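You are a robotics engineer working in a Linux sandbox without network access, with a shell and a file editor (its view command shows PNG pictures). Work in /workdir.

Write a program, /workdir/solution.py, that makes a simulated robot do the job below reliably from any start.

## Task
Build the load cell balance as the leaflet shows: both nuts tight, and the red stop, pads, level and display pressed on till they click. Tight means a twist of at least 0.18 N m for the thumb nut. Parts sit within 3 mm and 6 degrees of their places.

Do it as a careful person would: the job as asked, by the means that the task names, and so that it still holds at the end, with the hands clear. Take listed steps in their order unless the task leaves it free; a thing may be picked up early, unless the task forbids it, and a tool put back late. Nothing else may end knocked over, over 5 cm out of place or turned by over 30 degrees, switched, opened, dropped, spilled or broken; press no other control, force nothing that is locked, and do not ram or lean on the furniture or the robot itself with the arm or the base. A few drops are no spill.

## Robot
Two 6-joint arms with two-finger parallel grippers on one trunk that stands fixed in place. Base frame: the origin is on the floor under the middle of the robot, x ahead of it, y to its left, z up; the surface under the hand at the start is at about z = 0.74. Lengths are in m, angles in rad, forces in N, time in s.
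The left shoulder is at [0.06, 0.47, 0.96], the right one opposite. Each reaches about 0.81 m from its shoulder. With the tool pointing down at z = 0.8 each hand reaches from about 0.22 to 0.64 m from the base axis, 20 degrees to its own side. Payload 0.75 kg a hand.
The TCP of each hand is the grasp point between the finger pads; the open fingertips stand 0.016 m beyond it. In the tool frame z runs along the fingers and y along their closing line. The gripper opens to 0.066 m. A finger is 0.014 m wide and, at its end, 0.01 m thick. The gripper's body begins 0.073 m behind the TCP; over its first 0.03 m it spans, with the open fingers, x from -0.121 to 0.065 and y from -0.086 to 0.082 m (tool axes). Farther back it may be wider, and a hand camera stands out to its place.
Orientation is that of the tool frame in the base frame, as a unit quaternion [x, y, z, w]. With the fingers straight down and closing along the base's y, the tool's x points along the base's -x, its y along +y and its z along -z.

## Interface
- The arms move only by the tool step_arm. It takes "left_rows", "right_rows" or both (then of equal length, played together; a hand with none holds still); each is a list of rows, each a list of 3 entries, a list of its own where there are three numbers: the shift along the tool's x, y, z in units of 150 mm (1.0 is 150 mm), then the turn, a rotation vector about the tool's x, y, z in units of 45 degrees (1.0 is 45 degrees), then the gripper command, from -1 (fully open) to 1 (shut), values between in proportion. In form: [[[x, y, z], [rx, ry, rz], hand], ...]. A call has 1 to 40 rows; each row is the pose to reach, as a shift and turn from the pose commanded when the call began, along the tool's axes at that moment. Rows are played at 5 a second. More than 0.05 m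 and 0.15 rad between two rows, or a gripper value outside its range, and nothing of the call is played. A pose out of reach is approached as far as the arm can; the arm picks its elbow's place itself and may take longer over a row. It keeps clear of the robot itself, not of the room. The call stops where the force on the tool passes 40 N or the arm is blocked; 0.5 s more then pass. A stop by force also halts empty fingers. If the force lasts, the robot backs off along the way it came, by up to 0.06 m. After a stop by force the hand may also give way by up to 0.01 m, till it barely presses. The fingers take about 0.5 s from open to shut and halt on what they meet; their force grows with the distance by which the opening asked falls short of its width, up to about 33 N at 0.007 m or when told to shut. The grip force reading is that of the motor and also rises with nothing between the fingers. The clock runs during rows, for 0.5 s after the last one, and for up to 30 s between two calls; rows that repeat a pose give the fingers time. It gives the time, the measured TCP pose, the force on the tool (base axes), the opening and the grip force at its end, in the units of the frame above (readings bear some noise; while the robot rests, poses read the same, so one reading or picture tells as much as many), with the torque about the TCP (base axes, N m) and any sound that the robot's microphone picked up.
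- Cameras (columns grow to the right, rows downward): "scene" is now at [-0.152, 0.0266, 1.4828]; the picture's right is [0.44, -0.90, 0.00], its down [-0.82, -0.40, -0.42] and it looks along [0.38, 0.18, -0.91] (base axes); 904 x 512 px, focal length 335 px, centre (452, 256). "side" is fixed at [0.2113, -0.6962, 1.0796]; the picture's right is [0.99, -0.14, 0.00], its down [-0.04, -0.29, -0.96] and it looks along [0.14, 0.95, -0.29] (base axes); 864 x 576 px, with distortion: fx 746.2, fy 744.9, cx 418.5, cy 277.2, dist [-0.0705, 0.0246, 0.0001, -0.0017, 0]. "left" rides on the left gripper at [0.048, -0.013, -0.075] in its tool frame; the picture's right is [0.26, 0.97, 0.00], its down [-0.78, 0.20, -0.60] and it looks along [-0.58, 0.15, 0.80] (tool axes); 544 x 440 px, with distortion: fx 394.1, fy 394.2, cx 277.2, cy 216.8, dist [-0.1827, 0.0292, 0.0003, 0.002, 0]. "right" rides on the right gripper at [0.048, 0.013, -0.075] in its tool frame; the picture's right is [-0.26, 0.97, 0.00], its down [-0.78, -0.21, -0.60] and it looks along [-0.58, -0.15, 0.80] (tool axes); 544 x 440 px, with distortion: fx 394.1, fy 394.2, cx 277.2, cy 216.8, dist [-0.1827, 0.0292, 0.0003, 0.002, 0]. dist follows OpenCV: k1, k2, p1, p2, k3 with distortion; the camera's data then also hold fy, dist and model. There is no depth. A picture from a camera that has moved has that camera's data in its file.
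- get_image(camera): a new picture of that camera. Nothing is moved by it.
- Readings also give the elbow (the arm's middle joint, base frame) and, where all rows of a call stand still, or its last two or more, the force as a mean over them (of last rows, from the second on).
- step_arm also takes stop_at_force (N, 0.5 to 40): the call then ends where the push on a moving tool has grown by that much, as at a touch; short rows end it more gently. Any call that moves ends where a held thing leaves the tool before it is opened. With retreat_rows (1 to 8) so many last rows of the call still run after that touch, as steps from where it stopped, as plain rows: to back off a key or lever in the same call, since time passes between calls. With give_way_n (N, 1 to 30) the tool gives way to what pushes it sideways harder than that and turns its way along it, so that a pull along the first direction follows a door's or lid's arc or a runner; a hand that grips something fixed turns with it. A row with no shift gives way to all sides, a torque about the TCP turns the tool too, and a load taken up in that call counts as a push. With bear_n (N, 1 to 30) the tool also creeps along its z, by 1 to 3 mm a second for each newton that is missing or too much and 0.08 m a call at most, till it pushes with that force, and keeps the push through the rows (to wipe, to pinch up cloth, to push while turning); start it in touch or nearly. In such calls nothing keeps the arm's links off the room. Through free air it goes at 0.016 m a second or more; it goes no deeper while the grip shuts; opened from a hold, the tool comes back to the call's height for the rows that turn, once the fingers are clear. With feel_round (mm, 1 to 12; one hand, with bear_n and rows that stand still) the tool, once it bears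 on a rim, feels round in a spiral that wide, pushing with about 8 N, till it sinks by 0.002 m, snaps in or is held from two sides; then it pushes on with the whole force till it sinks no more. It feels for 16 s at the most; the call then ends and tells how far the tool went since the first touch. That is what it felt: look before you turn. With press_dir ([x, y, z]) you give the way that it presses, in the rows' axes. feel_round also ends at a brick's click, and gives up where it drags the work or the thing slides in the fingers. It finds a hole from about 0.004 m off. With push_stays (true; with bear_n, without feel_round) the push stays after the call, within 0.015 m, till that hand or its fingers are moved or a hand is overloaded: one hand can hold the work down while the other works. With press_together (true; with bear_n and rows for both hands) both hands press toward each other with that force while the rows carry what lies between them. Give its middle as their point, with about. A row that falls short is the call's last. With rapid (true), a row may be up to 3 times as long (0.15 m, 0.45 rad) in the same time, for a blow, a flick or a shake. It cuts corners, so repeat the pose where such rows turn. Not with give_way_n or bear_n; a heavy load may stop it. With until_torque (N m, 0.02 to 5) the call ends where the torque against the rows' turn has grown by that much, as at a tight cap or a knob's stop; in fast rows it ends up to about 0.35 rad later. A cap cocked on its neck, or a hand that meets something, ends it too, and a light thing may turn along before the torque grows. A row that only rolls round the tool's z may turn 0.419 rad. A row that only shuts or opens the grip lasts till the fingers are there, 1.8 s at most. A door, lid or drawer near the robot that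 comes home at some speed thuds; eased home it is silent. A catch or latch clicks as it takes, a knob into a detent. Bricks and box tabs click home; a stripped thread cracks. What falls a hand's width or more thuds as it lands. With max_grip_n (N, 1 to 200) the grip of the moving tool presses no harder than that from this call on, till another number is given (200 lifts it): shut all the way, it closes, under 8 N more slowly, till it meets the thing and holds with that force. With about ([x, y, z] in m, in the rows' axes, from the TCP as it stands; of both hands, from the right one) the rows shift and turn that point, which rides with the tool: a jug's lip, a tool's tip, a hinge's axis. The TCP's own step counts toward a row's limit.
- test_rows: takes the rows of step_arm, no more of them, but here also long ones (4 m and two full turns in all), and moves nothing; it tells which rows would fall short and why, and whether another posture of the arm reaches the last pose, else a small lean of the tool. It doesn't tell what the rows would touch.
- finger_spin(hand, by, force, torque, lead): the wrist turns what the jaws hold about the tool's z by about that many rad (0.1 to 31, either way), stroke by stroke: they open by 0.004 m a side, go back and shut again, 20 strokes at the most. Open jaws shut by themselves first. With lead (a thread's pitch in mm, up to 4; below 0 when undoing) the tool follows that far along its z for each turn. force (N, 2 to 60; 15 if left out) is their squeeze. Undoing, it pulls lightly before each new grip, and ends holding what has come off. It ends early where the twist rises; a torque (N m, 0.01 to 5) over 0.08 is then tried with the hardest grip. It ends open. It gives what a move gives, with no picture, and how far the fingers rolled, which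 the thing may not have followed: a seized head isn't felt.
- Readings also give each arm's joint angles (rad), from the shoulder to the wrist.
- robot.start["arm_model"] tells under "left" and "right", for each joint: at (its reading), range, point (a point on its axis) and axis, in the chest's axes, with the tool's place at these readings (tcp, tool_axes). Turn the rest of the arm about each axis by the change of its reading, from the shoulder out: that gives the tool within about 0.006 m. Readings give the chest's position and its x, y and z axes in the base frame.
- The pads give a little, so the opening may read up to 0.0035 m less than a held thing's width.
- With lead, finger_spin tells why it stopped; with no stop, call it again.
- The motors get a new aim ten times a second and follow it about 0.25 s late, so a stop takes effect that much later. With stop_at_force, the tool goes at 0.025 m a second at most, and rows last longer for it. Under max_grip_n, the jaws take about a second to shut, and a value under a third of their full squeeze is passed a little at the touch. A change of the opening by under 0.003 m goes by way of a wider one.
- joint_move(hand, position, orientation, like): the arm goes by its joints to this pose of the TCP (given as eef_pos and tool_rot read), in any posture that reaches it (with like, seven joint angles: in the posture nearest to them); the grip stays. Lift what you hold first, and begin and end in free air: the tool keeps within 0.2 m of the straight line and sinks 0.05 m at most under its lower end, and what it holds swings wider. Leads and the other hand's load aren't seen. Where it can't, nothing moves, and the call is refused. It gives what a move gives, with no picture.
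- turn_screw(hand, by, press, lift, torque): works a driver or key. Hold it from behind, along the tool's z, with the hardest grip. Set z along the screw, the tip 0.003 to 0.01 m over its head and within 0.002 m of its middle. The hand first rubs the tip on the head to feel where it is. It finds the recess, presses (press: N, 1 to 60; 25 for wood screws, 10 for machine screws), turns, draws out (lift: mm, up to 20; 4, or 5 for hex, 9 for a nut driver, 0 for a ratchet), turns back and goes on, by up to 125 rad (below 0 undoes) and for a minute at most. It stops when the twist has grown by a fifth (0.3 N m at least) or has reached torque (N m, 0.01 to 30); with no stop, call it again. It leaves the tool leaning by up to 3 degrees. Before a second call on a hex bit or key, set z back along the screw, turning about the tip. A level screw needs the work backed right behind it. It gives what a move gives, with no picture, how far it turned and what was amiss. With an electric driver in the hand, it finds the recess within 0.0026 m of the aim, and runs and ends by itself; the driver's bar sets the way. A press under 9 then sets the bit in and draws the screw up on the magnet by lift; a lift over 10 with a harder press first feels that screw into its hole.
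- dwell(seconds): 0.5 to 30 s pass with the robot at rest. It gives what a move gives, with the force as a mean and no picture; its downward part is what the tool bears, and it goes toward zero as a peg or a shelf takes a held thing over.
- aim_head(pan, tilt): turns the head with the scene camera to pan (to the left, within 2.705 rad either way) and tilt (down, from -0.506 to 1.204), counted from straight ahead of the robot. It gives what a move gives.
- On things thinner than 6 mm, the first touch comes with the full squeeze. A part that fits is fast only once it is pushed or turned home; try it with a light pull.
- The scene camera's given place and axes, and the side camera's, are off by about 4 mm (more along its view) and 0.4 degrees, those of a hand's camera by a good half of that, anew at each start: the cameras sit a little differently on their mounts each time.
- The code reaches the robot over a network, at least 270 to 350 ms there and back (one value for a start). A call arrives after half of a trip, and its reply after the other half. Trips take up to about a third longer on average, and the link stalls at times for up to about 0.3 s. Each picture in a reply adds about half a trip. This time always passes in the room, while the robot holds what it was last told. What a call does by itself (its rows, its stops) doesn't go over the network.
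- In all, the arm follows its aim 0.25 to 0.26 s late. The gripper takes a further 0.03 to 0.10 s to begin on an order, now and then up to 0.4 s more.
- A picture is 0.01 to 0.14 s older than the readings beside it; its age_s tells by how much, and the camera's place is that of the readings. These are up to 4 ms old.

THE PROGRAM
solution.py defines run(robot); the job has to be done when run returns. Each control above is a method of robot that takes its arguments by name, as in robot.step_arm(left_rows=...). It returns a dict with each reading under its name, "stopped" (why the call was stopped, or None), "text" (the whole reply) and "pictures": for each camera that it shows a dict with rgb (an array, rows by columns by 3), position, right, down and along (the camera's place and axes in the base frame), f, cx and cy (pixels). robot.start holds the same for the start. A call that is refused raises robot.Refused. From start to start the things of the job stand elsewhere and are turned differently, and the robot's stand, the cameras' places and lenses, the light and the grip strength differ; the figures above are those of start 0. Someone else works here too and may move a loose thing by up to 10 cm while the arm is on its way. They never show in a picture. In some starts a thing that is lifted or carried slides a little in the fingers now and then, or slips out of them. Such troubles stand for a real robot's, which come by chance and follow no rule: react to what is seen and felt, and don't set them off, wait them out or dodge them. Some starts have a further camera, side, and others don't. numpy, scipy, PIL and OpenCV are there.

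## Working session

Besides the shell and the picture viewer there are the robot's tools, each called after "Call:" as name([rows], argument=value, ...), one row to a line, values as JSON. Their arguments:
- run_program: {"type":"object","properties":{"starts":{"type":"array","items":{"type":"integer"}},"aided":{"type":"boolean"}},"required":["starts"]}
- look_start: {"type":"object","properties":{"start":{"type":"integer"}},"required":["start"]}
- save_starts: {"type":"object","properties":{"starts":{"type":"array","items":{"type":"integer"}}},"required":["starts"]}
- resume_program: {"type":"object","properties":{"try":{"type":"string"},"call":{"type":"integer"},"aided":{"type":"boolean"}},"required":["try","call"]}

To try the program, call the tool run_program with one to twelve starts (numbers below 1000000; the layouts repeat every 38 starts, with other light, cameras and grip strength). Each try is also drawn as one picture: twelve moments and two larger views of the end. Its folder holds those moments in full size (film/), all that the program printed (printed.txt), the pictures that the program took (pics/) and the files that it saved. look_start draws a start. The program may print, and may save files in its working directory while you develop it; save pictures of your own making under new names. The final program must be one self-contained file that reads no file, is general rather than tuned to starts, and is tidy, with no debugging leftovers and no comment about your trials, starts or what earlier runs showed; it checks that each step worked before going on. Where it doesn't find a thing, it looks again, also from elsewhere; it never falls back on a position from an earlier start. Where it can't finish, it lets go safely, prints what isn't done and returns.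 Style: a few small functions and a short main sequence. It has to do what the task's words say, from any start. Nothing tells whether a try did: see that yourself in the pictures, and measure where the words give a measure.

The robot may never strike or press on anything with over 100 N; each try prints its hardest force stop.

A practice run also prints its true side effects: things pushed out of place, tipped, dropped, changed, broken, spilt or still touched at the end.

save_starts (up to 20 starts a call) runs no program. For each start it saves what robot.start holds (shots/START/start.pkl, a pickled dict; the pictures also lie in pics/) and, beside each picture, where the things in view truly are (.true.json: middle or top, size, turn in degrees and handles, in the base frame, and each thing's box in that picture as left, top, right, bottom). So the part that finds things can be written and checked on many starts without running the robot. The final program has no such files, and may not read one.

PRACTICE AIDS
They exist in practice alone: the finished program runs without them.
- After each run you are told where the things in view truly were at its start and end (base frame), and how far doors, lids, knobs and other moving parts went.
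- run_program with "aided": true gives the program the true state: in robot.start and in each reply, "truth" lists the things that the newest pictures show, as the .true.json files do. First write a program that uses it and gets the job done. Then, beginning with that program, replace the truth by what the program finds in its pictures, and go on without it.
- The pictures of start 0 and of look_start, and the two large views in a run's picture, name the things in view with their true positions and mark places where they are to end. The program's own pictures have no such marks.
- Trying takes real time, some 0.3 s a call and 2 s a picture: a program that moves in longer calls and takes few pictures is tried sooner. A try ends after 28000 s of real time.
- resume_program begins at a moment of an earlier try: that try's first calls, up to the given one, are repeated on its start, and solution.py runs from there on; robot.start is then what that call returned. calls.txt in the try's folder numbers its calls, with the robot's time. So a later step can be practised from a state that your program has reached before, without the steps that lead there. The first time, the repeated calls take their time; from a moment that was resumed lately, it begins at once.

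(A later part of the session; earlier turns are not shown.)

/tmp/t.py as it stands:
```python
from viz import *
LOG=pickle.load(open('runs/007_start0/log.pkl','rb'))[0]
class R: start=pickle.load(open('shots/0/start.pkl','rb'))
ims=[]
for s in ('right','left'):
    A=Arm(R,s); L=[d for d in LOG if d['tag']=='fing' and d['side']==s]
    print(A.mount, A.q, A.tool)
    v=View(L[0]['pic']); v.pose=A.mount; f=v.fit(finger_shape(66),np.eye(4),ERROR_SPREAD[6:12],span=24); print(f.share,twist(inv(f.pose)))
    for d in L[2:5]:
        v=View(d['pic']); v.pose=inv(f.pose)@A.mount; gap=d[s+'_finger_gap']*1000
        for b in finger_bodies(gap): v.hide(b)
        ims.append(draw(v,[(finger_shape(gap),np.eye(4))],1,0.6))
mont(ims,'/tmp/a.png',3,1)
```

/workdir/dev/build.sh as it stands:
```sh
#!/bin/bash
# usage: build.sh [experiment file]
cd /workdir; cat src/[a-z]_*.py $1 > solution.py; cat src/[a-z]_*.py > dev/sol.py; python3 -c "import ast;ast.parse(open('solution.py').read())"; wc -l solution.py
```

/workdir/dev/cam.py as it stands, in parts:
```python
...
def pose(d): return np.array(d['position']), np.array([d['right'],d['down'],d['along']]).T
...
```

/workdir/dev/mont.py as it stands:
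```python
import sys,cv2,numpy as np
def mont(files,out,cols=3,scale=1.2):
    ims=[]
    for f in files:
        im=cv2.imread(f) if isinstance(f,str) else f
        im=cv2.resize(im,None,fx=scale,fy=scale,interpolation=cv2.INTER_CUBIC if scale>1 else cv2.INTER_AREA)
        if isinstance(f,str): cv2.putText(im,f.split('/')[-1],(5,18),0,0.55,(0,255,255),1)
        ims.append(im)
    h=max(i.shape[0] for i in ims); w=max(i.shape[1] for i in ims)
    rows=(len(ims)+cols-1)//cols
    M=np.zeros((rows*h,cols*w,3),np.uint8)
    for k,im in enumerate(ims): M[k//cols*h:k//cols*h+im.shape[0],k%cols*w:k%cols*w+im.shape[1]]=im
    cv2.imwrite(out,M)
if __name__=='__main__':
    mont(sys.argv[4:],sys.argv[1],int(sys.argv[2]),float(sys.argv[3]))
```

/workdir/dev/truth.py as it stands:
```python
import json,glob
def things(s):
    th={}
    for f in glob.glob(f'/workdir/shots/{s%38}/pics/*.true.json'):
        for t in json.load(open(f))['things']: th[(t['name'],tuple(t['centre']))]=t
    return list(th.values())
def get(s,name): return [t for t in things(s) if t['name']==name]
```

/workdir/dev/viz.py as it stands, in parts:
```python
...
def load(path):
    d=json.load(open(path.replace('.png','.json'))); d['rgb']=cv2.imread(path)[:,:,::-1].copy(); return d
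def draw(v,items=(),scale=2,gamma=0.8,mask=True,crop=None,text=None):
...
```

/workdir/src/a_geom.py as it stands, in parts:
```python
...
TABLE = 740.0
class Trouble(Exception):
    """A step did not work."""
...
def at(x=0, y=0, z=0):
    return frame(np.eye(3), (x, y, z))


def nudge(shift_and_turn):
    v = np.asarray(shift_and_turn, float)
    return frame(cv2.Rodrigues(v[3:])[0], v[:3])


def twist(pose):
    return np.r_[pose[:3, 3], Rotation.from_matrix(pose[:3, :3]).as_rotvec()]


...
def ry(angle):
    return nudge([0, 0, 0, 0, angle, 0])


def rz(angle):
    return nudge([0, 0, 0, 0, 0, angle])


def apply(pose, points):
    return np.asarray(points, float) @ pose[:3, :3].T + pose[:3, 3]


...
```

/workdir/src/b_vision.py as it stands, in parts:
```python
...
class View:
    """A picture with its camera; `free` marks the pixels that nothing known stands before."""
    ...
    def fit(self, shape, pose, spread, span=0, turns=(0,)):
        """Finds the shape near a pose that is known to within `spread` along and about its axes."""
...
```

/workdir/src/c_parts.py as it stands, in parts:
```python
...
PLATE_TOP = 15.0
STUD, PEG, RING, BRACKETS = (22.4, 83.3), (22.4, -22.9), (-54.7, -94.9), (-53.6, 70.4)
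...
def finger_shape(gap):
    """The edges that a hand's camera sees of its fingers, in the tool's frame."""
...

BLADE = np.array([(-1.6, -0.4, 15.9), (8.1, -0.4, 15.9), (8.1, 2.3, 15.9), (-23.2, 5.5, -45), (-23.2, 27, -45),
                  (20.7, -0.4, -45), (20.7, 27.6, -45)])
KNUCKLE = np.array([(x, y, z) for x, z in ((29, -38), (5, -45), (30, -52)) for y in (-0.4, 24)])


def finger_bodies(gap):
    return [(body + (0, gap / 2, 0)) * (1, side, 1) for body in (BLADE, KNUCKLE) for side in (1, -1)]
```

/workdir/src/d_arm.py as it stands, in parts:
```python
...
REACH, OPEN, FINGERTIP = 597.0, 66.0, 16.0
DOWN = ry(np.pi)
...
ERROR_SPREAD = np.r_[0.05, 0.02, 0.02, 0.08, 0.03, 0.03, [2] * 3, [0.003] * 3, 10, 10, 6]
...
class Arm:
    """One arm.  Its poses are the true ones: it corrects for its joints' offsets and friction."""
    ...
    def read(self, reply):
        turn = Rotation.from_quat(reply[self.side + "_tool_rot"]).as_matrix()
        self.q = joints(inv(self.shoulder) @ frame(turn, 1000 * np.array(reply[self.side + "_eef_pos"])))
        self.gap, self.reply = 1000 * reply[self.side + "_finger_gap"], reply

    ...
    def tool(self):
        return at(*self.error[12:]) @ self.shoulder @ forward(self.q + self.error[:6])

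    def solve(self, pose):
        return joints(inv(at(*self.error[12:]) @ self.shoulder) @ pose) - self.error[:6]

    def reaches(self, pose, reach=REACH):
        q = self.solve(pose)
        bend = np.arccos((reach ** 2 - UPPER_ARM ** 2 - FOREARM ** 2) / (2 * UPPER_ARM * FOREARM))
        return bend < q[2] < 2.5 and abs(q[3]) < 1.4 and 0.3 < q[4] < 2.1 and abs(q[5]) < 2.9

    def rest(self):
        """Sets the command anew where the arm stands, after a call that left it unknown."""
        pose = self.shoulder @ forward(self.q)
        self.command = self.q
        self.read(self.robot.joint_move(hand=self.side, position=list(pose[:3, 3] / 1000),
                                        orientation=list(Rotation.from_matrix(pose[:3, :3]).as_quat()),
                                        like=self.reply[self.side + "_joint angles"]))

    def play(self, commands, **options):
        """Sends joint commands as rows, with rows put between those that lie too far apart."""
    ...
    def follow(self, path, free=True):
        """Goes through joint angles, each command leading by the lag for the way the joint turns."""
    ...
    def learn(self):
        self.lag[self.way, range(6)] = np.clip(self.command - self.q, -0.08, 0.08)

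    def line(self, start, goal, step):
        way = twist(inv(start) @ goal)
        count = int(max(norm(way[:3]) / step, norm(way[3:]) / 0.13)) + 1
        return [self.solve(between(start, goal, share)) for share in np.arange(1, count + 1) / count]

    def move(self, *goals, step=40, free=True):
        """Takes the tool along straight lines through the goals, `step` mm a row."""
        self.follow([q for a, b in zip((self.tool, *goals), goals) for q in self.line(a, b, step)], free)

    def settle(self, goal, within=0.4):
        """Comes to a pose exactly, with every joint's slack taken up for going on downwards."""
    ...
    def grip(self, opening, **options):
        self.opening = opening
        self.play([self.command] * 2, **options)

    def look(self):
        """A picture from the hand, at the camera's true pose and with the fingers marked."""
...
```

View /tmp/a.png

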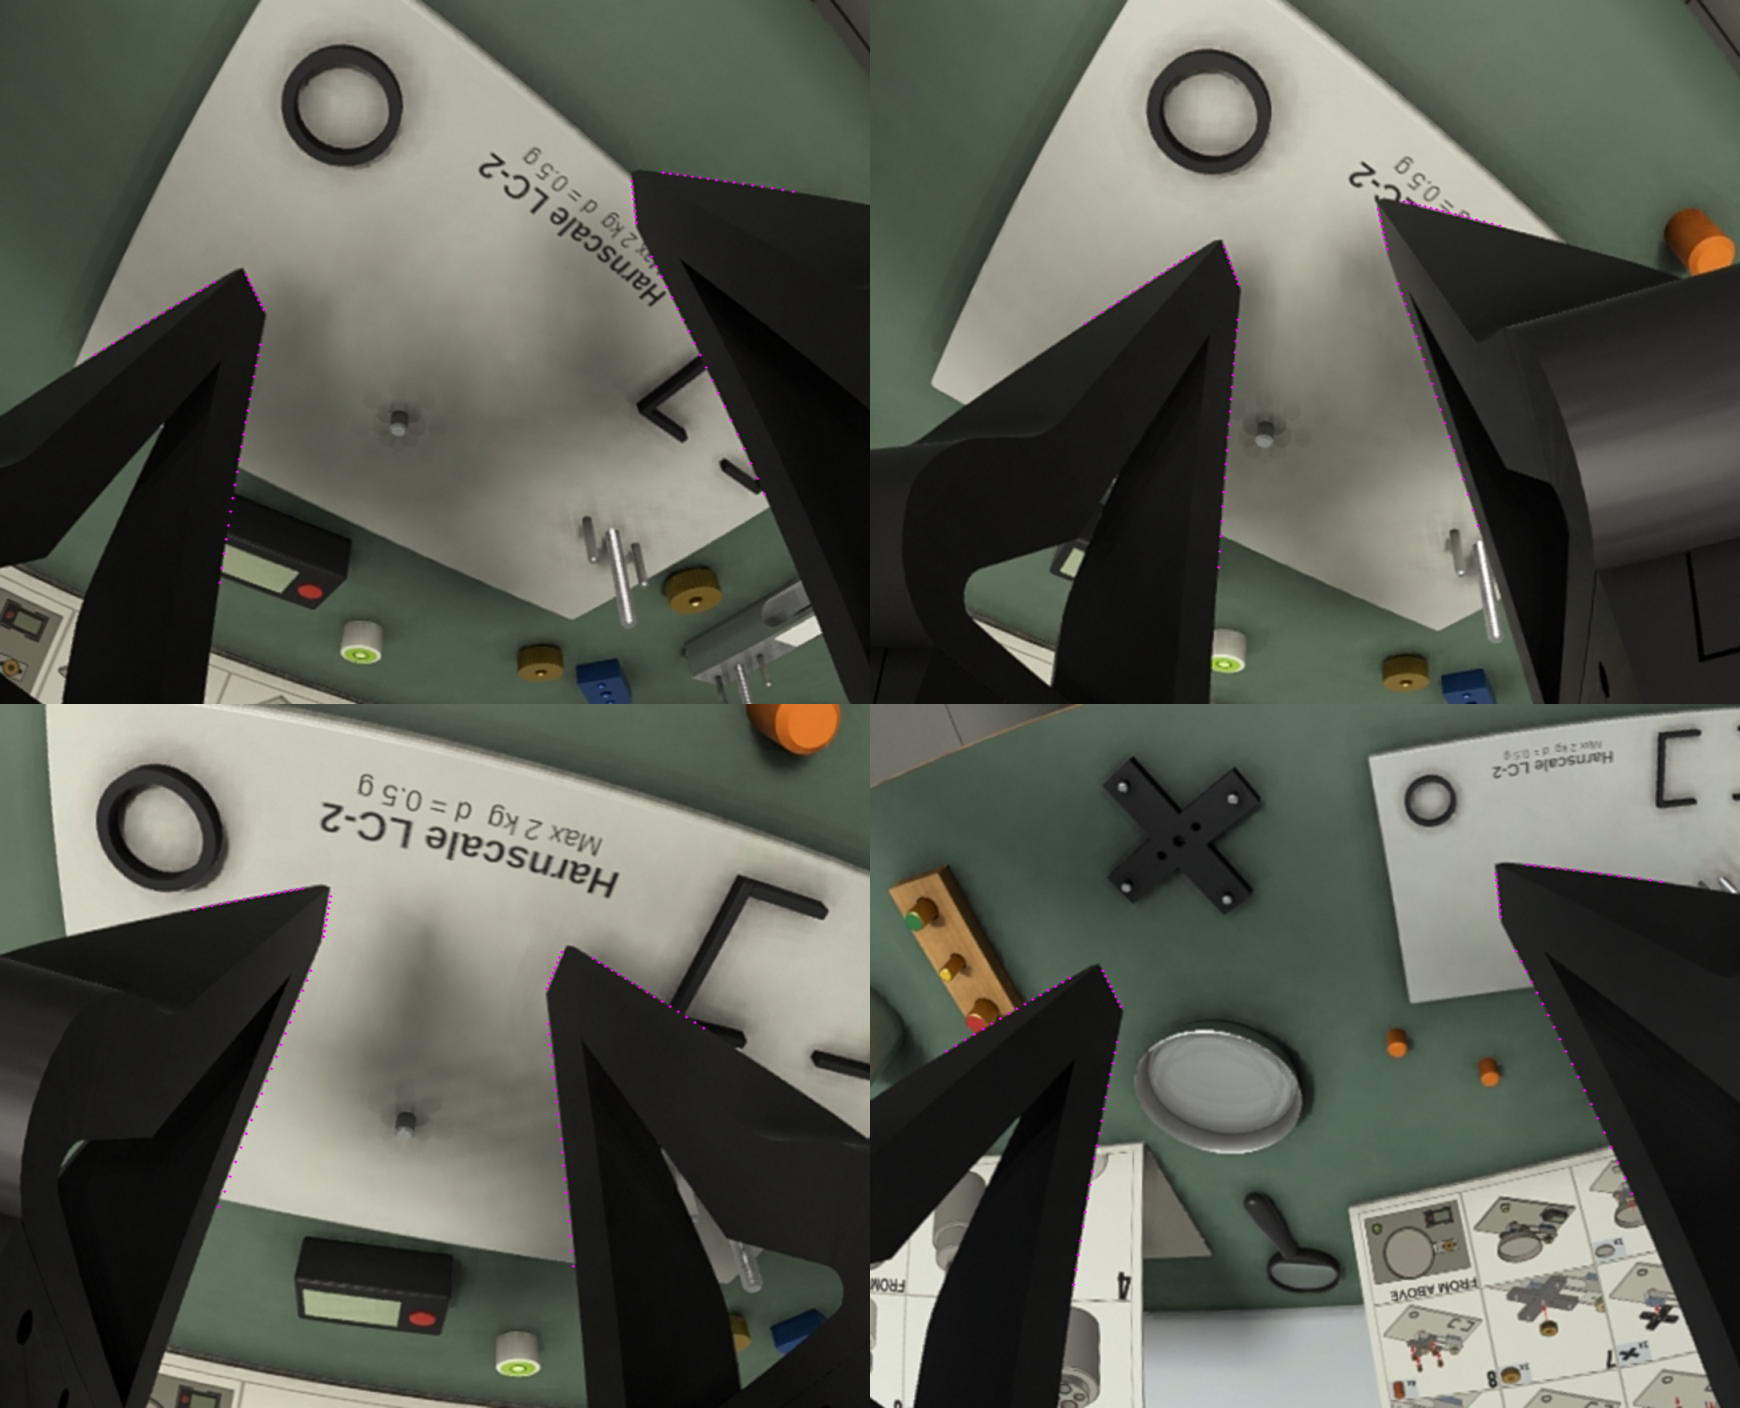

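```bash
cd /workdir; echo $PYTHONPATH; cat > /workdir/dev/py <<'E'
#!/bin/bash
cd /workdir; PYTHONPATH=$PYTHONPATH:/workdir/dev OMP_NUM_THREADS=1 OPENBLAS_NUM_THREADS=1 exec python3 "$@"
E
chmod +x dev/py; dev/py /tmp/t.py
```

```text
[[ -0.255  -0.775  -0.577  48.132]
 [  0.967  -0.205  -0.152  12.335]
 [ -0.001  -0.597   0.802 -75.602]
 [  0.      0.      0.      1.   ]] [1.004 0.953 0.57  0.001 1.636 1.002] [[ -1.     -0.002  -0.01  352.9  ]
 [ -0.002   1.     -0.014  -9.8  ]
 [  0.01   -0.014  -1.    952.   ]
 [  0.      0.      0.      1.   ]]
0.9659090909090909 [ 1.272  1.279 -0.481  0.     0.001  0.002]
[[  0.256  -0.776  -0.576  47.848]
 [  0.967   0.206   0.152 -12.252]
 [  0.     -0.596   0.803 -74.489]
 [  0.      0.      0.      1.   ]] [-0.485  0.154  1.642  0.003  1.354 -0.485] [[ -1.      0.     -0.006 359.   ]
 [ -0.      1.      0.006 312.9  ]
 [  0.006   0.006  -1.    995.7  ]
 [  0.      0.      0.      1.   ]]
0.9431818181818182 [ 1.222  0.353 -3.094 -0.001 -0.002  0.   ]
```

View /tmp/a.png

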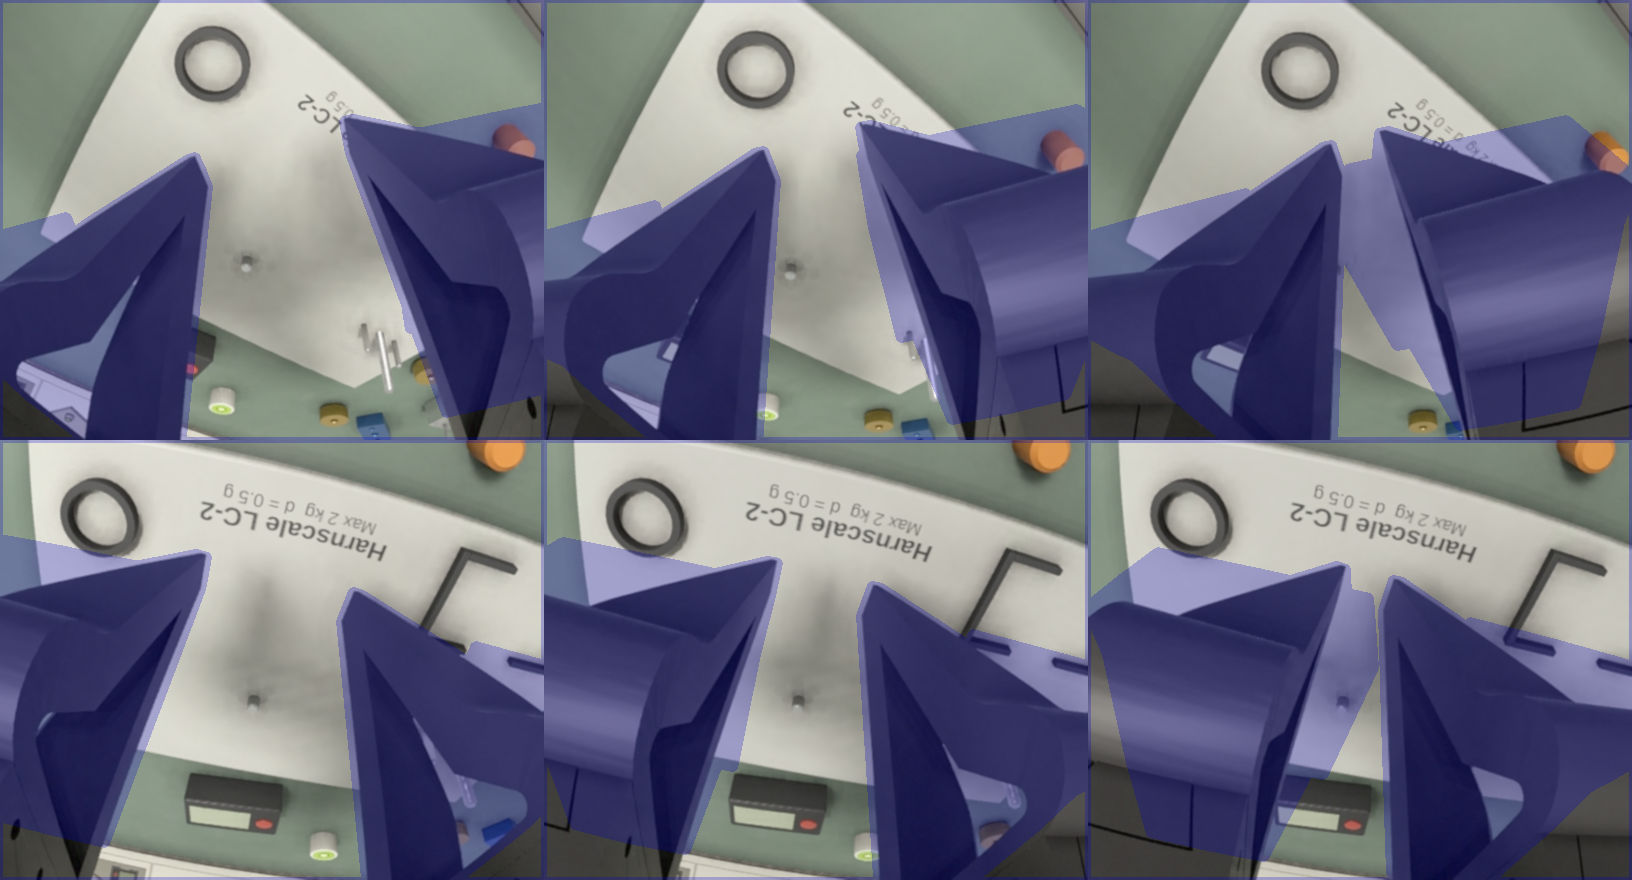

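```bash
cd /workdir; python3 - <<'E'
p='src/c_parts.py'; s=open(p).read()
a=s.index('BLADE = '); b=s.index('def finger_bodies')
s=s[:a]+'''BLADE = np.array([(-1.6, -0.4, 15.9), (8.1, -0.4, 15.9), (8.1, 2.3, 15.9), (-23.2, 5.5, -45), (-23.2, 27, -45),
                  (20.7, 3, -45), (20.7, 27.6, -45)])
KNUCKLE = np.array([(x, y, z) for x, z in ((25.5, -38), (0, -45), (20, -62)) for y in (3, 26)])


'''+s[b:]
open(p,'w').write(s)
E
dev/build.sh; dev/py /tmp/t.py >/dev/null
```

```text
406 solution.py
```

View /tmp/a.png

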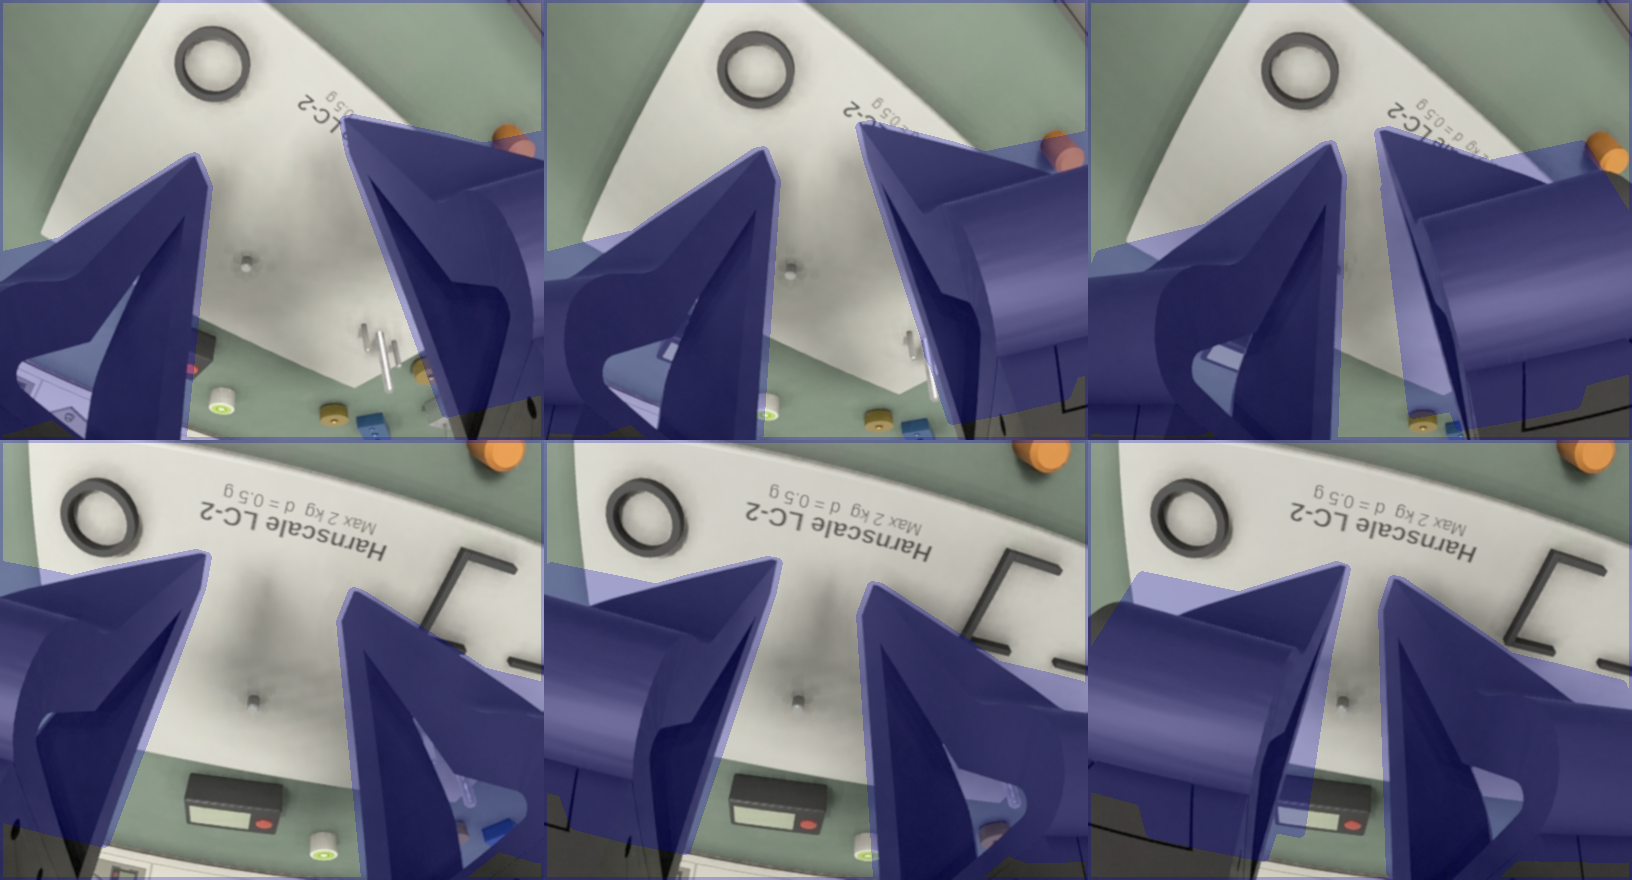

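```bash
cd /workdir; sed -i 's/((25.5, -38), (0, -45), (20, -62)) for y in (3, 26)/((24.8, -38), (0, -45), (20, -62)) for y in (4.5, 30)/' src/c_parts.py
cat > src/e_calib.py <<'E'

def viewpoint(place, target):
    """The tool's pose at a place with a target in the clear part of its camera's picture."""
    x, y, z = np.subtract(target, place)
    return at(*place) @ rz(np.arctan2(y, x)) @ ry(0.42 - np.arctan2(np.hypot(x, y) + 48, 75 - z)) @ DOWN


def travel(arm, goal, height=TABLE + 170):
    """Goes up, over everything on the bench, and down to the goal."""
    start = arm.tool
    lifted = [at(z=max(0, height - pose[2, 3])) @ pose for pose in (start, goal)]
    q = [arm.solve(pose) for pose in lifted]
    across = np.linspace(*q, int(abs(q[1] - q[0]).max() / 0.12) + 2)[1:]
    arm.follow([*arm.line(start, lifted[0], 40), *across, *arm.line(lifted[1], goal, 30)])


def park(arm):
    travel(arm, at(*arm.shoulder[:3, 3] + (280, 0, 60)) @ DOWN)


def calibrate(arm, plate):
    """Learns the arm's errors from pictures of its own fingers and of the base."""
    way = plate[:2, 3] - arm.shoulder[:2, 3]
    ahead = at(*arm.shoulder[:2, 3], TABLE) @ rz(np.arctan2(way[1], way[0]))
    far, sights = min(norm(way) - 30, 570), []

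    def note(view, fit, pose, floor):
        if fit.share > 0.6 and fit.hits > 50:
            spread = inv(fit.sharpness + 1e-4 * np.eye(6)) + np.diag(np.square(floor))
            sights.append((arm.q, pose, inv(view.pose) @ fit.pose, np.linalg.cholesky(inv(spread)).T))

    for place in (far - 40, 0, 190), (far - 20, 80, 130), (far - 150, 0, 130), (far - 20, -80, 130), (far, 0, 150):
        travel(arm, viewpoint(apply(ahead, place), plate[:3, 3]), TABLE + 130)
        view = arm.look()
        note(view, view.fit(plate_shape, plate, [25] * 3 + [0.1] * 3, 60, (-0.06, 0, 0.06)), plate, [0.3] * 3 + [0.002] * 3)
        view.free[3:-3, 3:-3] = 1
        note(view, view.fit(finger_shape(arm.gap), arm.tool, ERROR_SPREAD[6:12], 24), None, [0.3] * 3 + [0.001] * 3)
        arm.calibrate(sights)
    if not 3 <= sum(sight[1] is None for sight in sights) <= len(sights) - 3:
        raise Trouble("the %s hand cannot make out the base" % arm.side)

E
cat > dev/dbg.py <<'E'

# ---- development helpers
import pickle, time as _t
np.set_printoptions(precision=2,suppress=True,linewidth=200)
LOG=[]
def truth(robot,name,cam='scene',src=None):
    th=src if src is not None else robot.get_image(camera=cam)['truth']
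    return [t for t in th if name in t['name']]
def tpose(t): return at(t['centre'][0]*1000,t['centre'][1]*1000,t['foot_top_z'][0]*1000)@rz(np.radians(t['yaw']))
def snap(arm,tag,**kw):
    v=arm.look(); LOG.append(dict(tag=tag,side=arm.side,pose=v.pose,tool=arm.tool,gap=arm.gap,image=v.image.round().astype(np.uint8),free=v.free.astype(bool),focal=v.focal,centre=v.centre,dist=v.dist,**kw)); return v
def save(): pickle.dump(LOG,open('log.pkl','wb'))
E
cat >> dev/viz.py <<'E'
def vof(d):
    v=View.__new__(View); v.image=d['image'].astype(np.float32); v.free=d['free'].astype(np.float32); v.focal,v.centre,v.dist,v.pose=d['focal'],d['centre'],d['dist'],d['pose']; return v
def logof(n):
    import glob; return pickle.load(open(glob.glob('/workdir/runs/%03d_*/log.pkl'%n)[0],'rb'))
E
cat > dev/x1.py <<'E'
def run(robot):
    L,R=Arm(robot,'left'),Arm(robot,'right'); T=robot.start['truth']
    plate=at(*tpose(truth(robot,'base',src=T)[0])[:2,3],TABLE+PLATE_TOP)
    for A in (L,R): A.rest(); park(A)
    for A in (R,L):
        t=_t.process_time(); calibrate(A,plate); print(A.side,A.error*np.r_[[1000]*6,[1]*3,[1000]*3,[1]*3],'cpu',_t.process_time()-t,A.reply['time'])
        if A is R: park(A)
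    rng=np.random.default_rng(0)
    for place,yaw in ((STUD,0.),(PEG,1.2),(RING,-1.0)):
        g=plate@at(*place,70)@rz(yaw)@DOWN; travel(L,g); print('travel',twist(inv(g)@L.tool)[:3],L.lag[L.way,range(6)]*1000)
        for k in range(3):
            g=at(*rng.normal(0,1,3))@g; L.settle(g,99); a=(L.tool-g)[:3,3]; l=L.lag[L.way,range(6)]*1000
            v=snap(L,'plate'); L.learn(); f=v.fit(plate_shape,plate,[2,2,2,.01,.01,.01]); print(' settle',a,(L.tool-g)[:3,3],l,'plate',round(f.share,2),f.hits,twist(inv(plate@at(*place))@f.pose@at(*place))*[1,1,1,1e3,1e3,1e3])
        for dz in (8,10):
            g=at(z=-dz)@g; L.move(g,step=4,free=False); print(' down',(L.tool-g)[:3,3])
    # stiffness
    g=plate@at(-30,-20,FINGERTIP+4)@DOWN; travel(L,at(z=20)@g); L.grip(0); L.settle(g)
    for dz in (2,4,6,8,12,16,20):
        L.move(at(z=-dz)@g,step=3,free=False) if dz==2 else L.play([L.solve(at(z=-dz)@g)+L.lag[L.way,range(6)]]*3)
        print('press',dz,(L.tool-g)[:3,3],L.reply['left_contact_force'],L.reply['left_torque'],(L.command-L.q)*1000)
    L.move(at(z=30)@g); L.grip(OPEN)
    def views(A,t,specs):
        P=tpose(t)
        for dx,h,yaw in specs:
            g=at(*P[:3,3])@rz(yaw)@at(dx,0,h)@DOWN
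            if not A.reaches(g): print('no reach',t['name']); continue
            travel(A,g,TABLE+90); snap(A,t['name'],truth=P)
    one=lambda n,k=0:truth(robot,n,src=T)[k]
    views(L,one('cell'),[(-20,130,0),(-20,90,1.5),(10,70,0),(0,80,-2.0)])
    for n in ('spacer','stop','nut','pad','level','display'): views(L,one(n,1 if n=='pad' else 0),[(0,55,0),(-15,35,-1.0)])
    park(L)
    views(R,one('carrier'),[(-20,90,0),(-20,70,0.8),(-50,50,1.6)])
    views(R,one('round pan'),[(-30,130,0),(-80,90,0.6),(-60,70,0)])
    park(R); save()
E
cat dev/dbg.py dev/x1.py > /tmp/x.py; dev/build.sh /tmp/x.py
```

```text
493 solution.py
```

Call:
run_program(starts=[0], aided=true)

```text
start 0: the program ran to its end; ended at 247 s after 112 calls; force stops 0; side effects: none; picture: runs/008_start0/film.png
truly, at the start (base frame, m): blue spacer middle [0.371, 0.468, 0.746], turned -43.0 degrees; bar load cell middle [0.371, 0.355, 0.765], turned 5.0 degrees; blue spacer middle [0.506, 0.344, 0.746], turned -120.0 degrees; pan carrier middle [0.309, -0.108, 0.748], turned 179.0 degrees; round pan middle [0.525, -0.159, 0.753], turned -180.0 degrees; overload stop middle [0.266, 0.397, 0.746], turned -37.0 degrees; thumb nut middle [0.4, 0.29, 0.747], turned -66.0 degrees; thumb nut middle [0.503, 0.285, 0.747], turned 69.0 degrees; bubble level middle [0.547, 0.193, 0.748], turned -132.0 degrees; display module middle [0.497, 0.113, 0.751], turned 96.0 degrees; pan pad middle [0.253, 0.162, 0.749], turned -105.0 degrees; pan pad middle [0.33, 0.404, 0.749], turned 79.0 degrees; pan pad middle [0.481, -0.068, 0.749], turned -135.0 degrees; pan pad middle [0.52, -0.034, 0.749], turned 103.0 degrees; balance base middle [0.365, 0.13, 0.768], turned -90.0 degrees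; yellow tipped slug middle [0.35, -0.31, 0.76], turned 0.0 degrees
truly, at the end (base frame, m): blue spacer middle [0.371, 0.468, 0.746], turned -43.0 degrees; bar load cell middle [0.313, 0.361, 0.765], turned 5.0 degrees; blue spacer middle [0.506, 0.344, 0.746], turned -120.0 degrees; pan carrier middle [0.309, -0.108, 0.748], turned 179.0 degrees; round pan middle [0.525, -0.159, 0.753], turned -180.0 degrees; overload stop middle [0.266, 0.397, 0.746], turned -37.0 degrees; thumb nut middle [0.4, 0.29, 0.747], turned -66.0 degrees; thumb nut middle [0.503, 0.285, 0.747], turned 69.0 degrees; bubble level middle [0.547, 0.193, 0.748], turned -132.0 degrees; display module middle [0.497, 0.113, 0.751], turned 96.0 degrees; pan pad middle [0.253, 0.162, 0.749], turned -105.0 degrees; pan pad middle [0.33, 0.404, 0.749], turned 79.0 degrees; pan pad middle [0.481, -0.068, 0.749], turned -135.0 degrees; pan pad middle [0.52, -0.034, 0.749], turned 103.0 degrees; check weight body middle [0.385, -0.46, 0.788], turned -90.0 degrees; blue weight case middle [0.3, 0.58, 0.748], turned -84.0 degrees
 34.4
left [ -5.29  -3.67  -5.48  29.44 -58.66   6.4    1.16   0.38  -3.05  -0.38  -3.42   0.21 -14.6   -0.71  -1.8 ] cpu 4.850282840000001 66.5
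travel [-1.05  1.83  0.22] [-0.24 -2.54  0.32  0.31 -7.93 -6.92]
 settle [ 0.11  0.25 -1.68] [ 0.39  0.3  -2.06] [-2.33 -5.69 -1.06  2.8  -3.55  1.58] plate 1.0 39 [-0.02  0.51  0.26  1.35 -0.07 -0.52]
 settle [-1.71  0.83 -2.49] [-1.66  0.66 -2.68] [-1.55 -8.42 -8.1   1.69  3.19 -1.55] plate 1.0 40 [-0.24  0.31  0.02  1.46  0.1  -0.48]
 settle [-0.07 -0.52  0.51] [-0.17 -0.83  0.62] [ -2.33 -10.82  -2.58   7.28  -3.64  -3.17] plate 1.0 40 [-0.11  0.37  0.11  0.84  0.06 -0.19]
 down [ 2.29 -0.84  3.68]
 down [ 1.4  -1.49  3.74]
travel [-0.57 -1.55 -2.59] [-1.11 -4.99 -3.28 -0.47  0.13  2.22]
 settle [-0.1   0.37  0.54] [-0.04  0.34  0.43] [-1.23 -2.47 -5.95 -4.27  1.27 -0.97] plate 0.91 77 [ 0.21  1.09 -0.36 -2.98 -0.52 -1.2 ]
 settle [-0.49  0.13 -1.89] [-0.09  0.34 -1.87] [-0.58 -7.86 -3.41 -4.69 -1.22  4.9 ] plate 0.87 77 [ 0.47  1.06 -0.4  -2.24 -0.92 -0.65]
 settle [ 0.54  0.46 -2.63] [ 0.61  0.71 -2.73] [ -3.5  -12.47  -4.63  -2.96   4.73   1.63] plate 0.87 73 [ 0.39  0.94 -0.5  -2.31 -0.54 -0.83]
 down [ 0.93 -0.26  4.04]
 down [ 1.12 -1.66  5.08]
travel [-0.13 -0.71 -4.77] [-2.51 -4.5  -2.37  0.57 -4.16 -1.19]
 settle [-1.31 -1.03  0.73] [-1.75 -1.32  0.65] [-1.05 -3.63 -1.32  0.89 -5.47 -0.65] plate 0.95 100 [-0.19 -0.64  0.48 -3.88 -0.6  -2.38]
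 settle [ 0.74 -0.27 -0.23] [ 0.33 -0.56 -0.7 ] [-0.25 -1.97 -5.59 -1.17  3.57 -1.63] plate 0.94 102 [-0.25 -0.59  0.56 -4.54 -0.8  -2.32]
 settle [-0.    0.31 -0.23] [-0.32  0.18 -0.48] [-0.47 -5.3  -1.91  1.35 -1.37 -7.4 ] plate 0.95 101 [ 0.07 -0.49  0.37 -4.17 -1.   -2.39]
 down [ 1.29  0.82 -0.22]
 down [1.18 0.83 0.13]
press 2 [ 0.39  0.41 -1.88] [3.3, -3.7, 0.8] [0.19, 0.24, 0.07] [  1.81 -19.39   4.7    5.63  -1.46  -4.9 ]
press 4 [-0.31  1.3  -2.59] [2.2, -4.4, 1.2] [0.2, 0.21, 0.04] [  1.71 -13.76  -0.9    5.81  -1.46  -3.22]
press 6 [ 0.06  0.95 -2.94] [1.5, -3.0, 2.0] [0.23, 0.24, 0.02] [  2.81 -10.28  -0.72   2.12  -2.55   0.1 ]
press 8 [ 0.27  0.76 -3.33] [-1.4, 0.7, 4.4] [0.18, 0.2, 0.06] [ 2.21 -6.79 -0.71  3.66 -4.52 -1.49]
press 12 [ 0.47  0.66 -3.53] [-3.6, 3.1, 10.6] [0.19, 0.07, 0.01] [  2.02   0.79   0.59   3.64 -13.41  -1.68]
press 16 [ 0.66  0.65 -3.49] [-3.7, 4.0, 21.4] [0.34, 0.25, 0.0] [  1.82  10.58  -1.49   3.31 -18.32  -1.73]
press 20 [ 0.76  0.55 -3.49] [-5.9, 5.8, 26.8] [0.43, 0.3, -0.01] [  1.79  18.93  -0.84   3.3  -27.31  -1.74]
```

```bash
cd /workdir; head -3 runs/008_start0/printed.txt; ls runs/008_start0/pics | grep png | tr '\n' ' '; cat > dev/cal_off.py <<'E'
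from viz import *
import glob
run,start=sys.argv[1],int(sys.argv[2])
class R: start=pickle.load(open(f'shots/{start%38}/start.pkl','rb'))
from truth import get
t=get(start,'balance base')[0]; plate=at(t['centre'][0]*1000,t['centre'][1]*1000,755)
ims=[]
for s in ('right','left'):
    A=Arm(R,s); sights=[]
    files=sorted(glob.glob(f'runs/{run}_*/pics/*_{s}.png'))[1:6]
    for fn in files:
        class G:
            def get_image(camera): return {'pictures':{s:load(fn)}}
        A.robot=G; view=A.look()
        def note(view, fit, pose, floor):
            print(s,round(fit.share,2),fit.hits,end=' | ')
            spread = inv(fit.sharpness + 1e-4 * np.eye(6)) + np.diag(np.square(floor))
            sights.append((A.q, pose, inv(view.pose) @ fit.pose, np.linalg.cholesky(inv(spread)).T))
        f=view.fit(plate_shape, plate, [25] * 3 + [0.1] * 3, 60, (-0.06, 0, 0.06)); note(view,f,plate,[0.3] * 3 + [0.002] * 3)
        ims.append(draw(view,[(plate_shape,f.pose)],1))
        view.free[3:-3, 3:-3] = 1
        note(view, view.fit(finger_shape(A.gap), A.tool, ERROR_SPREAD[6:12], 24), None, [0.3] * 3 + [0.001] * 3)
        A.calibrate(sights); print(A.error*np.r_[[1000]*6,[1]*3,[1000]*3,[1]*3])
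    for q,pose,seen,w in sights:
        A.q=q; d=twist(inv(A.tool@nudge(A.error[6:12])@A.mount@seen)@(A.tool if pose is None else pose)); print(d*[1,1,1,1e3,1e3,1e3],w@d)
mont(ims,'/tmp/a.png',4,0.8)
E
dev/py dev/cal_off.py 008 0
```

```text
right [ -2.     2.9   -2.92 -18.28  -5.3  -34.97   1.26   1.28  -0.38   5.42   2.72   4.21  -4.89   1.13  -1.05] cpu 5.766182802 34.4
left [ -5.29  -3.67  -5.48  29.44 -58.66   6.4    1.16   0.38  -3.05  -0.38  -3.42   0.21 -14.6   -0.71  -1.8 ] cpu 4.850282840000001 66.5
travel [-1.05  1.83  0.22] [-0.24 -2.54  0.32  0.31 -7.93 -6.92]
000_left.png 000_right.png 000_scene.png 000_side.png 008_right.png 010_right.png 013_right.png 015_right.png 018_right.png 022_left.png 025_left.png 027_left.png 030_left.png 034_left.png 038_left.png 040_left.png 043_left.png 049_left.png 051_left.png 054_left.png 060_left.png 062_left.png 065_left.png 087_left.png 089_left.png 092_left.png 094_left.png 097_left.png 099_left.png 102_left.png 104_left.png 106_left.png 109_left.png 111_left.png 113_left.png 116_left.png 118_left.png 120_left.png 123_left.png 126_right.png 129_right.png 131_right.png 133_right.png 135_right.png 138_right.png right 0.98 241 | right 0.97 85 | [ 14.548   0.966   0.278 -32.033  -1.888  -7.996   1.24    1.236  -0.47   -0.081   0.23    0.848   0.499  -0.238  -0.312]
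right 0.97 201 | right 0.97 85 | [ -8.075  13.155  -9.344 -20.97   -7.586 -36.162   1.221   1.249  -0.41    1.76   -0.475   1.816  -9.32    0.689   1.752]
right 0.96 242 | right 0.98 86 | [ -6.371   6.814  -8.551 -18.195  -3.46  -38.428   1.293   1.27   -0.409   3.616   1.308   2.963  -7.323   0.756  -1.229]
right 0.93 290 | right 0.92 81 | [ -2.688   3.404  -3.696 -18.08   -4.876 -35.317   1.279   1.247  -0.386   4.926   2.857   3.811  -5.117   1.12   -0.955]
right 0.99 153 | right 0.93 82 | [ -2.002   2.901  -2.921 -18.28   -5.299 -34.974   1.263   1.28   -0.381   5.423   2.719   4.21   -4.89    1.133  -1.052]
[-0.268 -0.375  0.474 -2.816 -1.849 -1.906] [-0.593 -0.77   1.132 -1.135 -0.605 -0.835]
[-0.001  0.001 -0.091 -4.955 -1.908 -2.72 ] [-0.073  0.172 -0.071 -1.069 -0.415 -1.054]
[ 0.222 -0.159 -0.643  2.442 -6.751  1.533] [-0.504 -0.748 -1.095  0.822 -2.523  0.582]
[-0.004  0.008 -0.02  -4.692 -1.949 -2.612] [-0.092  0.182  0.227 -0.952 -0.432 -1.013]
[ 0.67   0.593 -0.454 -1.356 -3.98   1.127] [ 1.165  0.266 -0.928 -0.77  -1.519  0.415]
[-0.008  0.033 -0.031 -3.604 -1.996 -1.646] [-0.069  0.214  0.076 -0.898 -0.484 -0.644]
[ 0.212  0.19   0.335 -5.557 -3.071 -0.148] [ 0.81   0.866  0.768 -2.567 -1.035 -0.067]
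[-0.001  0.047 -0.07  -2.452 -0.785 -0.958] [-0.032  0.233 -0.13  -0.655 -0.186 -0.338]
[-0.204  0.339 -0.281 -0.726 -6.897 -1.082] [-0.696  0.72  -0.172 -0.325 -2.038 -0.45 ]
[-0.005  0.049 -0.053 -1.548  0.265 -0.398] [-0.054  0.185 -0.104 -0.517  0.064 -0.158]
left 0.94 134 | left 1.0 88 | [-21.782  -8.562  -2.571  34.214 -64.914  -9.782   1.197   0.33   -3.013  -0.629  -0.921   0.104 -11.229   3.998  -4.453]
left 0.83 188 | left 0.9 79 | [ -5.391 -17.125  35.571  29.207 -86.26    5.745   1.169   0.285  -3.107   1.194  -0.911   0.855  -8.79   -5.873   4.793]
left 0.85 192 | left 0.98 86 | [ -5.503 -10.187  -2.201  31.774 -57.15    3.063   1.154   0.294  -3.05    1.402  -2.06    0.967 -13.946  -1.825  -2.641]
left 0.94 232 | left 0.99 87 | [ -5.498  -3.198  -5.006  29.268 -59.11    6.249   1.14    0.362  -3.045  -0.316  -3.13    0.199 -14.415  -0.844  -1.394]
left 0.93 113 | left 1.0 88 | [ -5.291  -3.67   -5.479  29.443 -58.664   6.401   1.156   0.375  -3.05   -0.38   -3.421   0.207 -14.602  -0.705  -1.797]
[ 0.384 -0.112 -1.154 -3.031 -8.541 -2.269] [ 0.779 -0.183 -1.588 -0.897 -1.815 -0.945]
[ 0.065 -0.034 -0.035 -0.471  2.078 -0.138] [ 0.169 -0.097 -0.074 -0.157  0.508 -0.054]
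[-0.21   0.246  1.648 11.681 -0.438  6.337] [-0.733  0.09   4.248  4.903  0.051  2.759]
[ 0.064 -0.045 -0.074 -0.289  1.378 -0.468] [ 0.177 -0.121 -0.211  0.025  0.328 -0.15 ]
[ 0.593 -1.366 -0.522 -4.925 -3.854 -3.034] [ 0.25  -2.654 -0.675 -1.848 -1.282 -1.062]
[ 0.077 -0.024 -0.066  0.605  1.648  0.204] [ 0.197 -0.094 -0.139  0.172  0.379  0.076]
[-0.21   0.139 -0.239  1.577  1.627 -0.909] [-0.715  0.513 -0.71   0.658  0.693 -0.392]
[ 0.078 -0.009 -0.086  0.586  0.49   0.565] [ 0.219 -0.063 -0.215  0.009  0.108  0.214]
[ 0.109  0.386 -0.323 -2.316 -5.035 -0.613] [ 0.413  1.026 -0.113 -0.752 -0.868 -0.261]
[ 0.058 -0.024 -0.053 -0.271 -0.156 -0.019] [ 0.19  -0.073 -0.17  -0.114 -0.039 -0.007]
```

View /tmp/a.png

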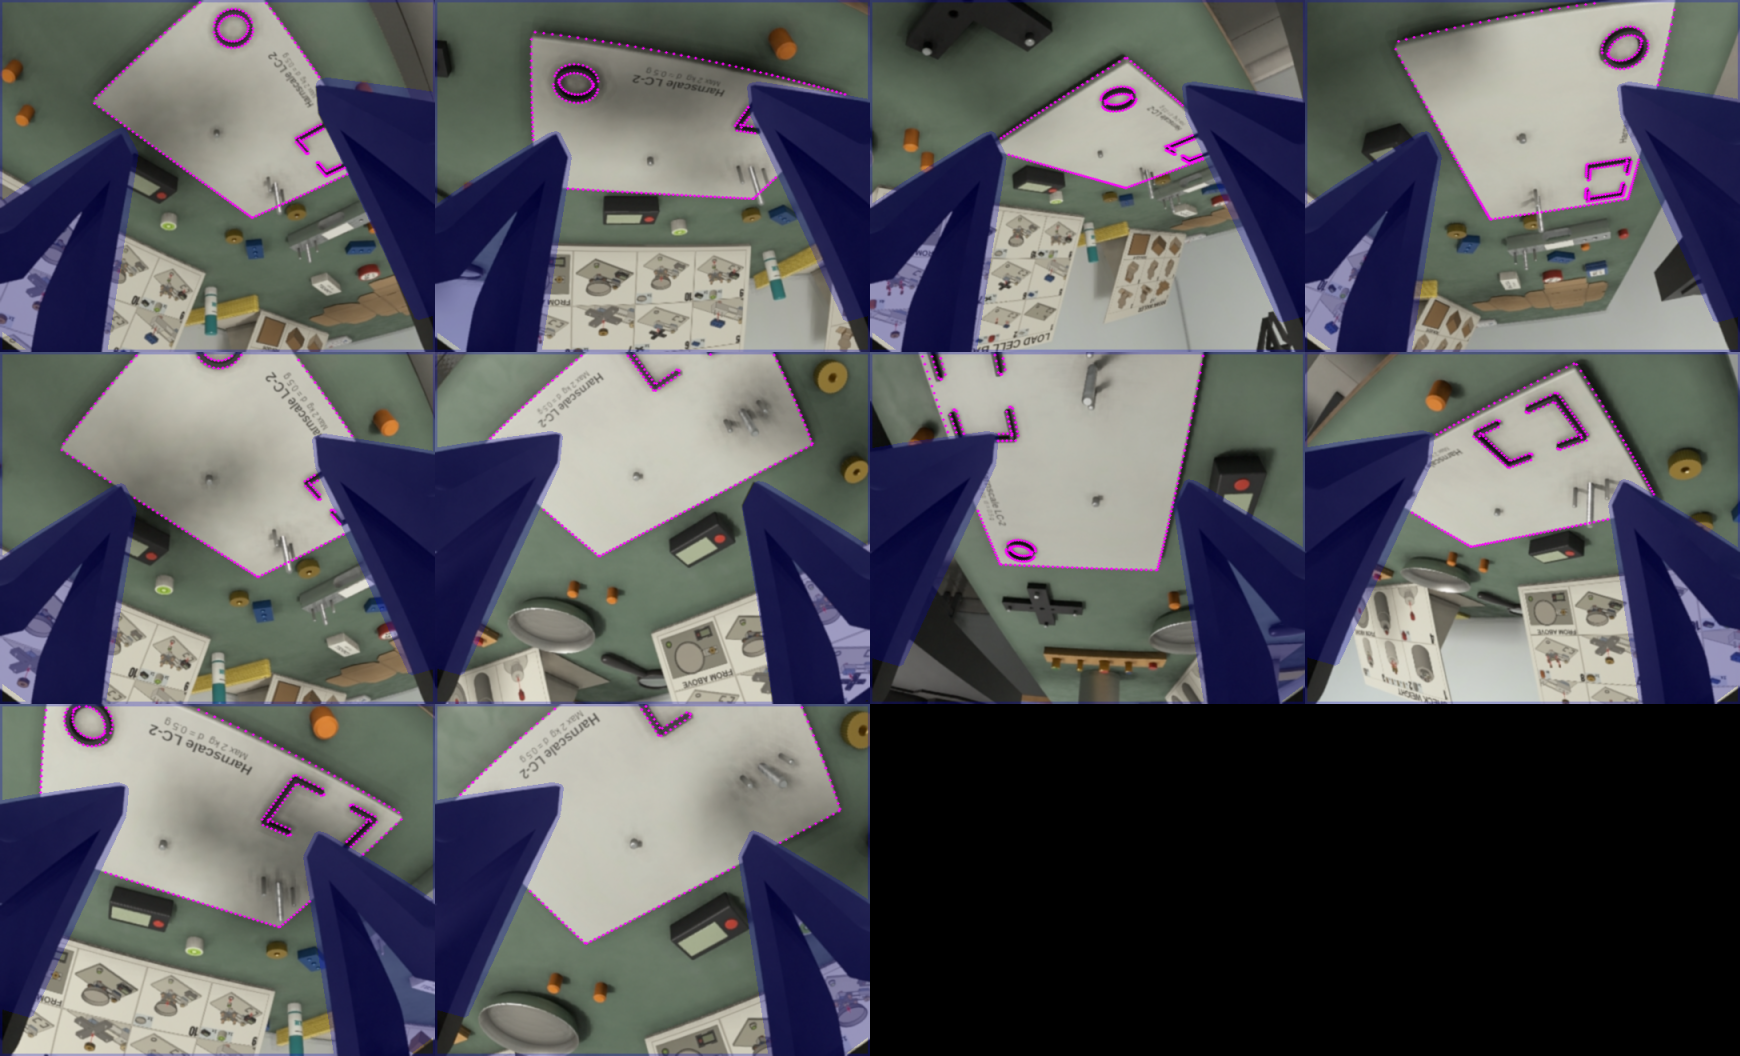

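```bash
cd /workdir; cat > /tmp/t.py <<'E'
from viz import *
ims=[]
for fn,u in (('025_left',(60,60)),('025_left',(400,60)),('010_right',(250,60)),('027_left',(370,70)),('030_left',(330,70)),('013_right',(300,90))):
    v=View(load(f'runs/008_start0/pics/{fn}.png')); ims.append(draw(v,[],4,0.7,False,(u,120),fn))
mont(ims,'/tmp/a.png',3,1)
import glob
mont([f'shots/{i}/pics/000_scene.png' for i in range(1,38,3)][:12],'/tmp/b.png',3,0.6)
E
dev/py /tmp/t.py
```

```text
(no output)
```

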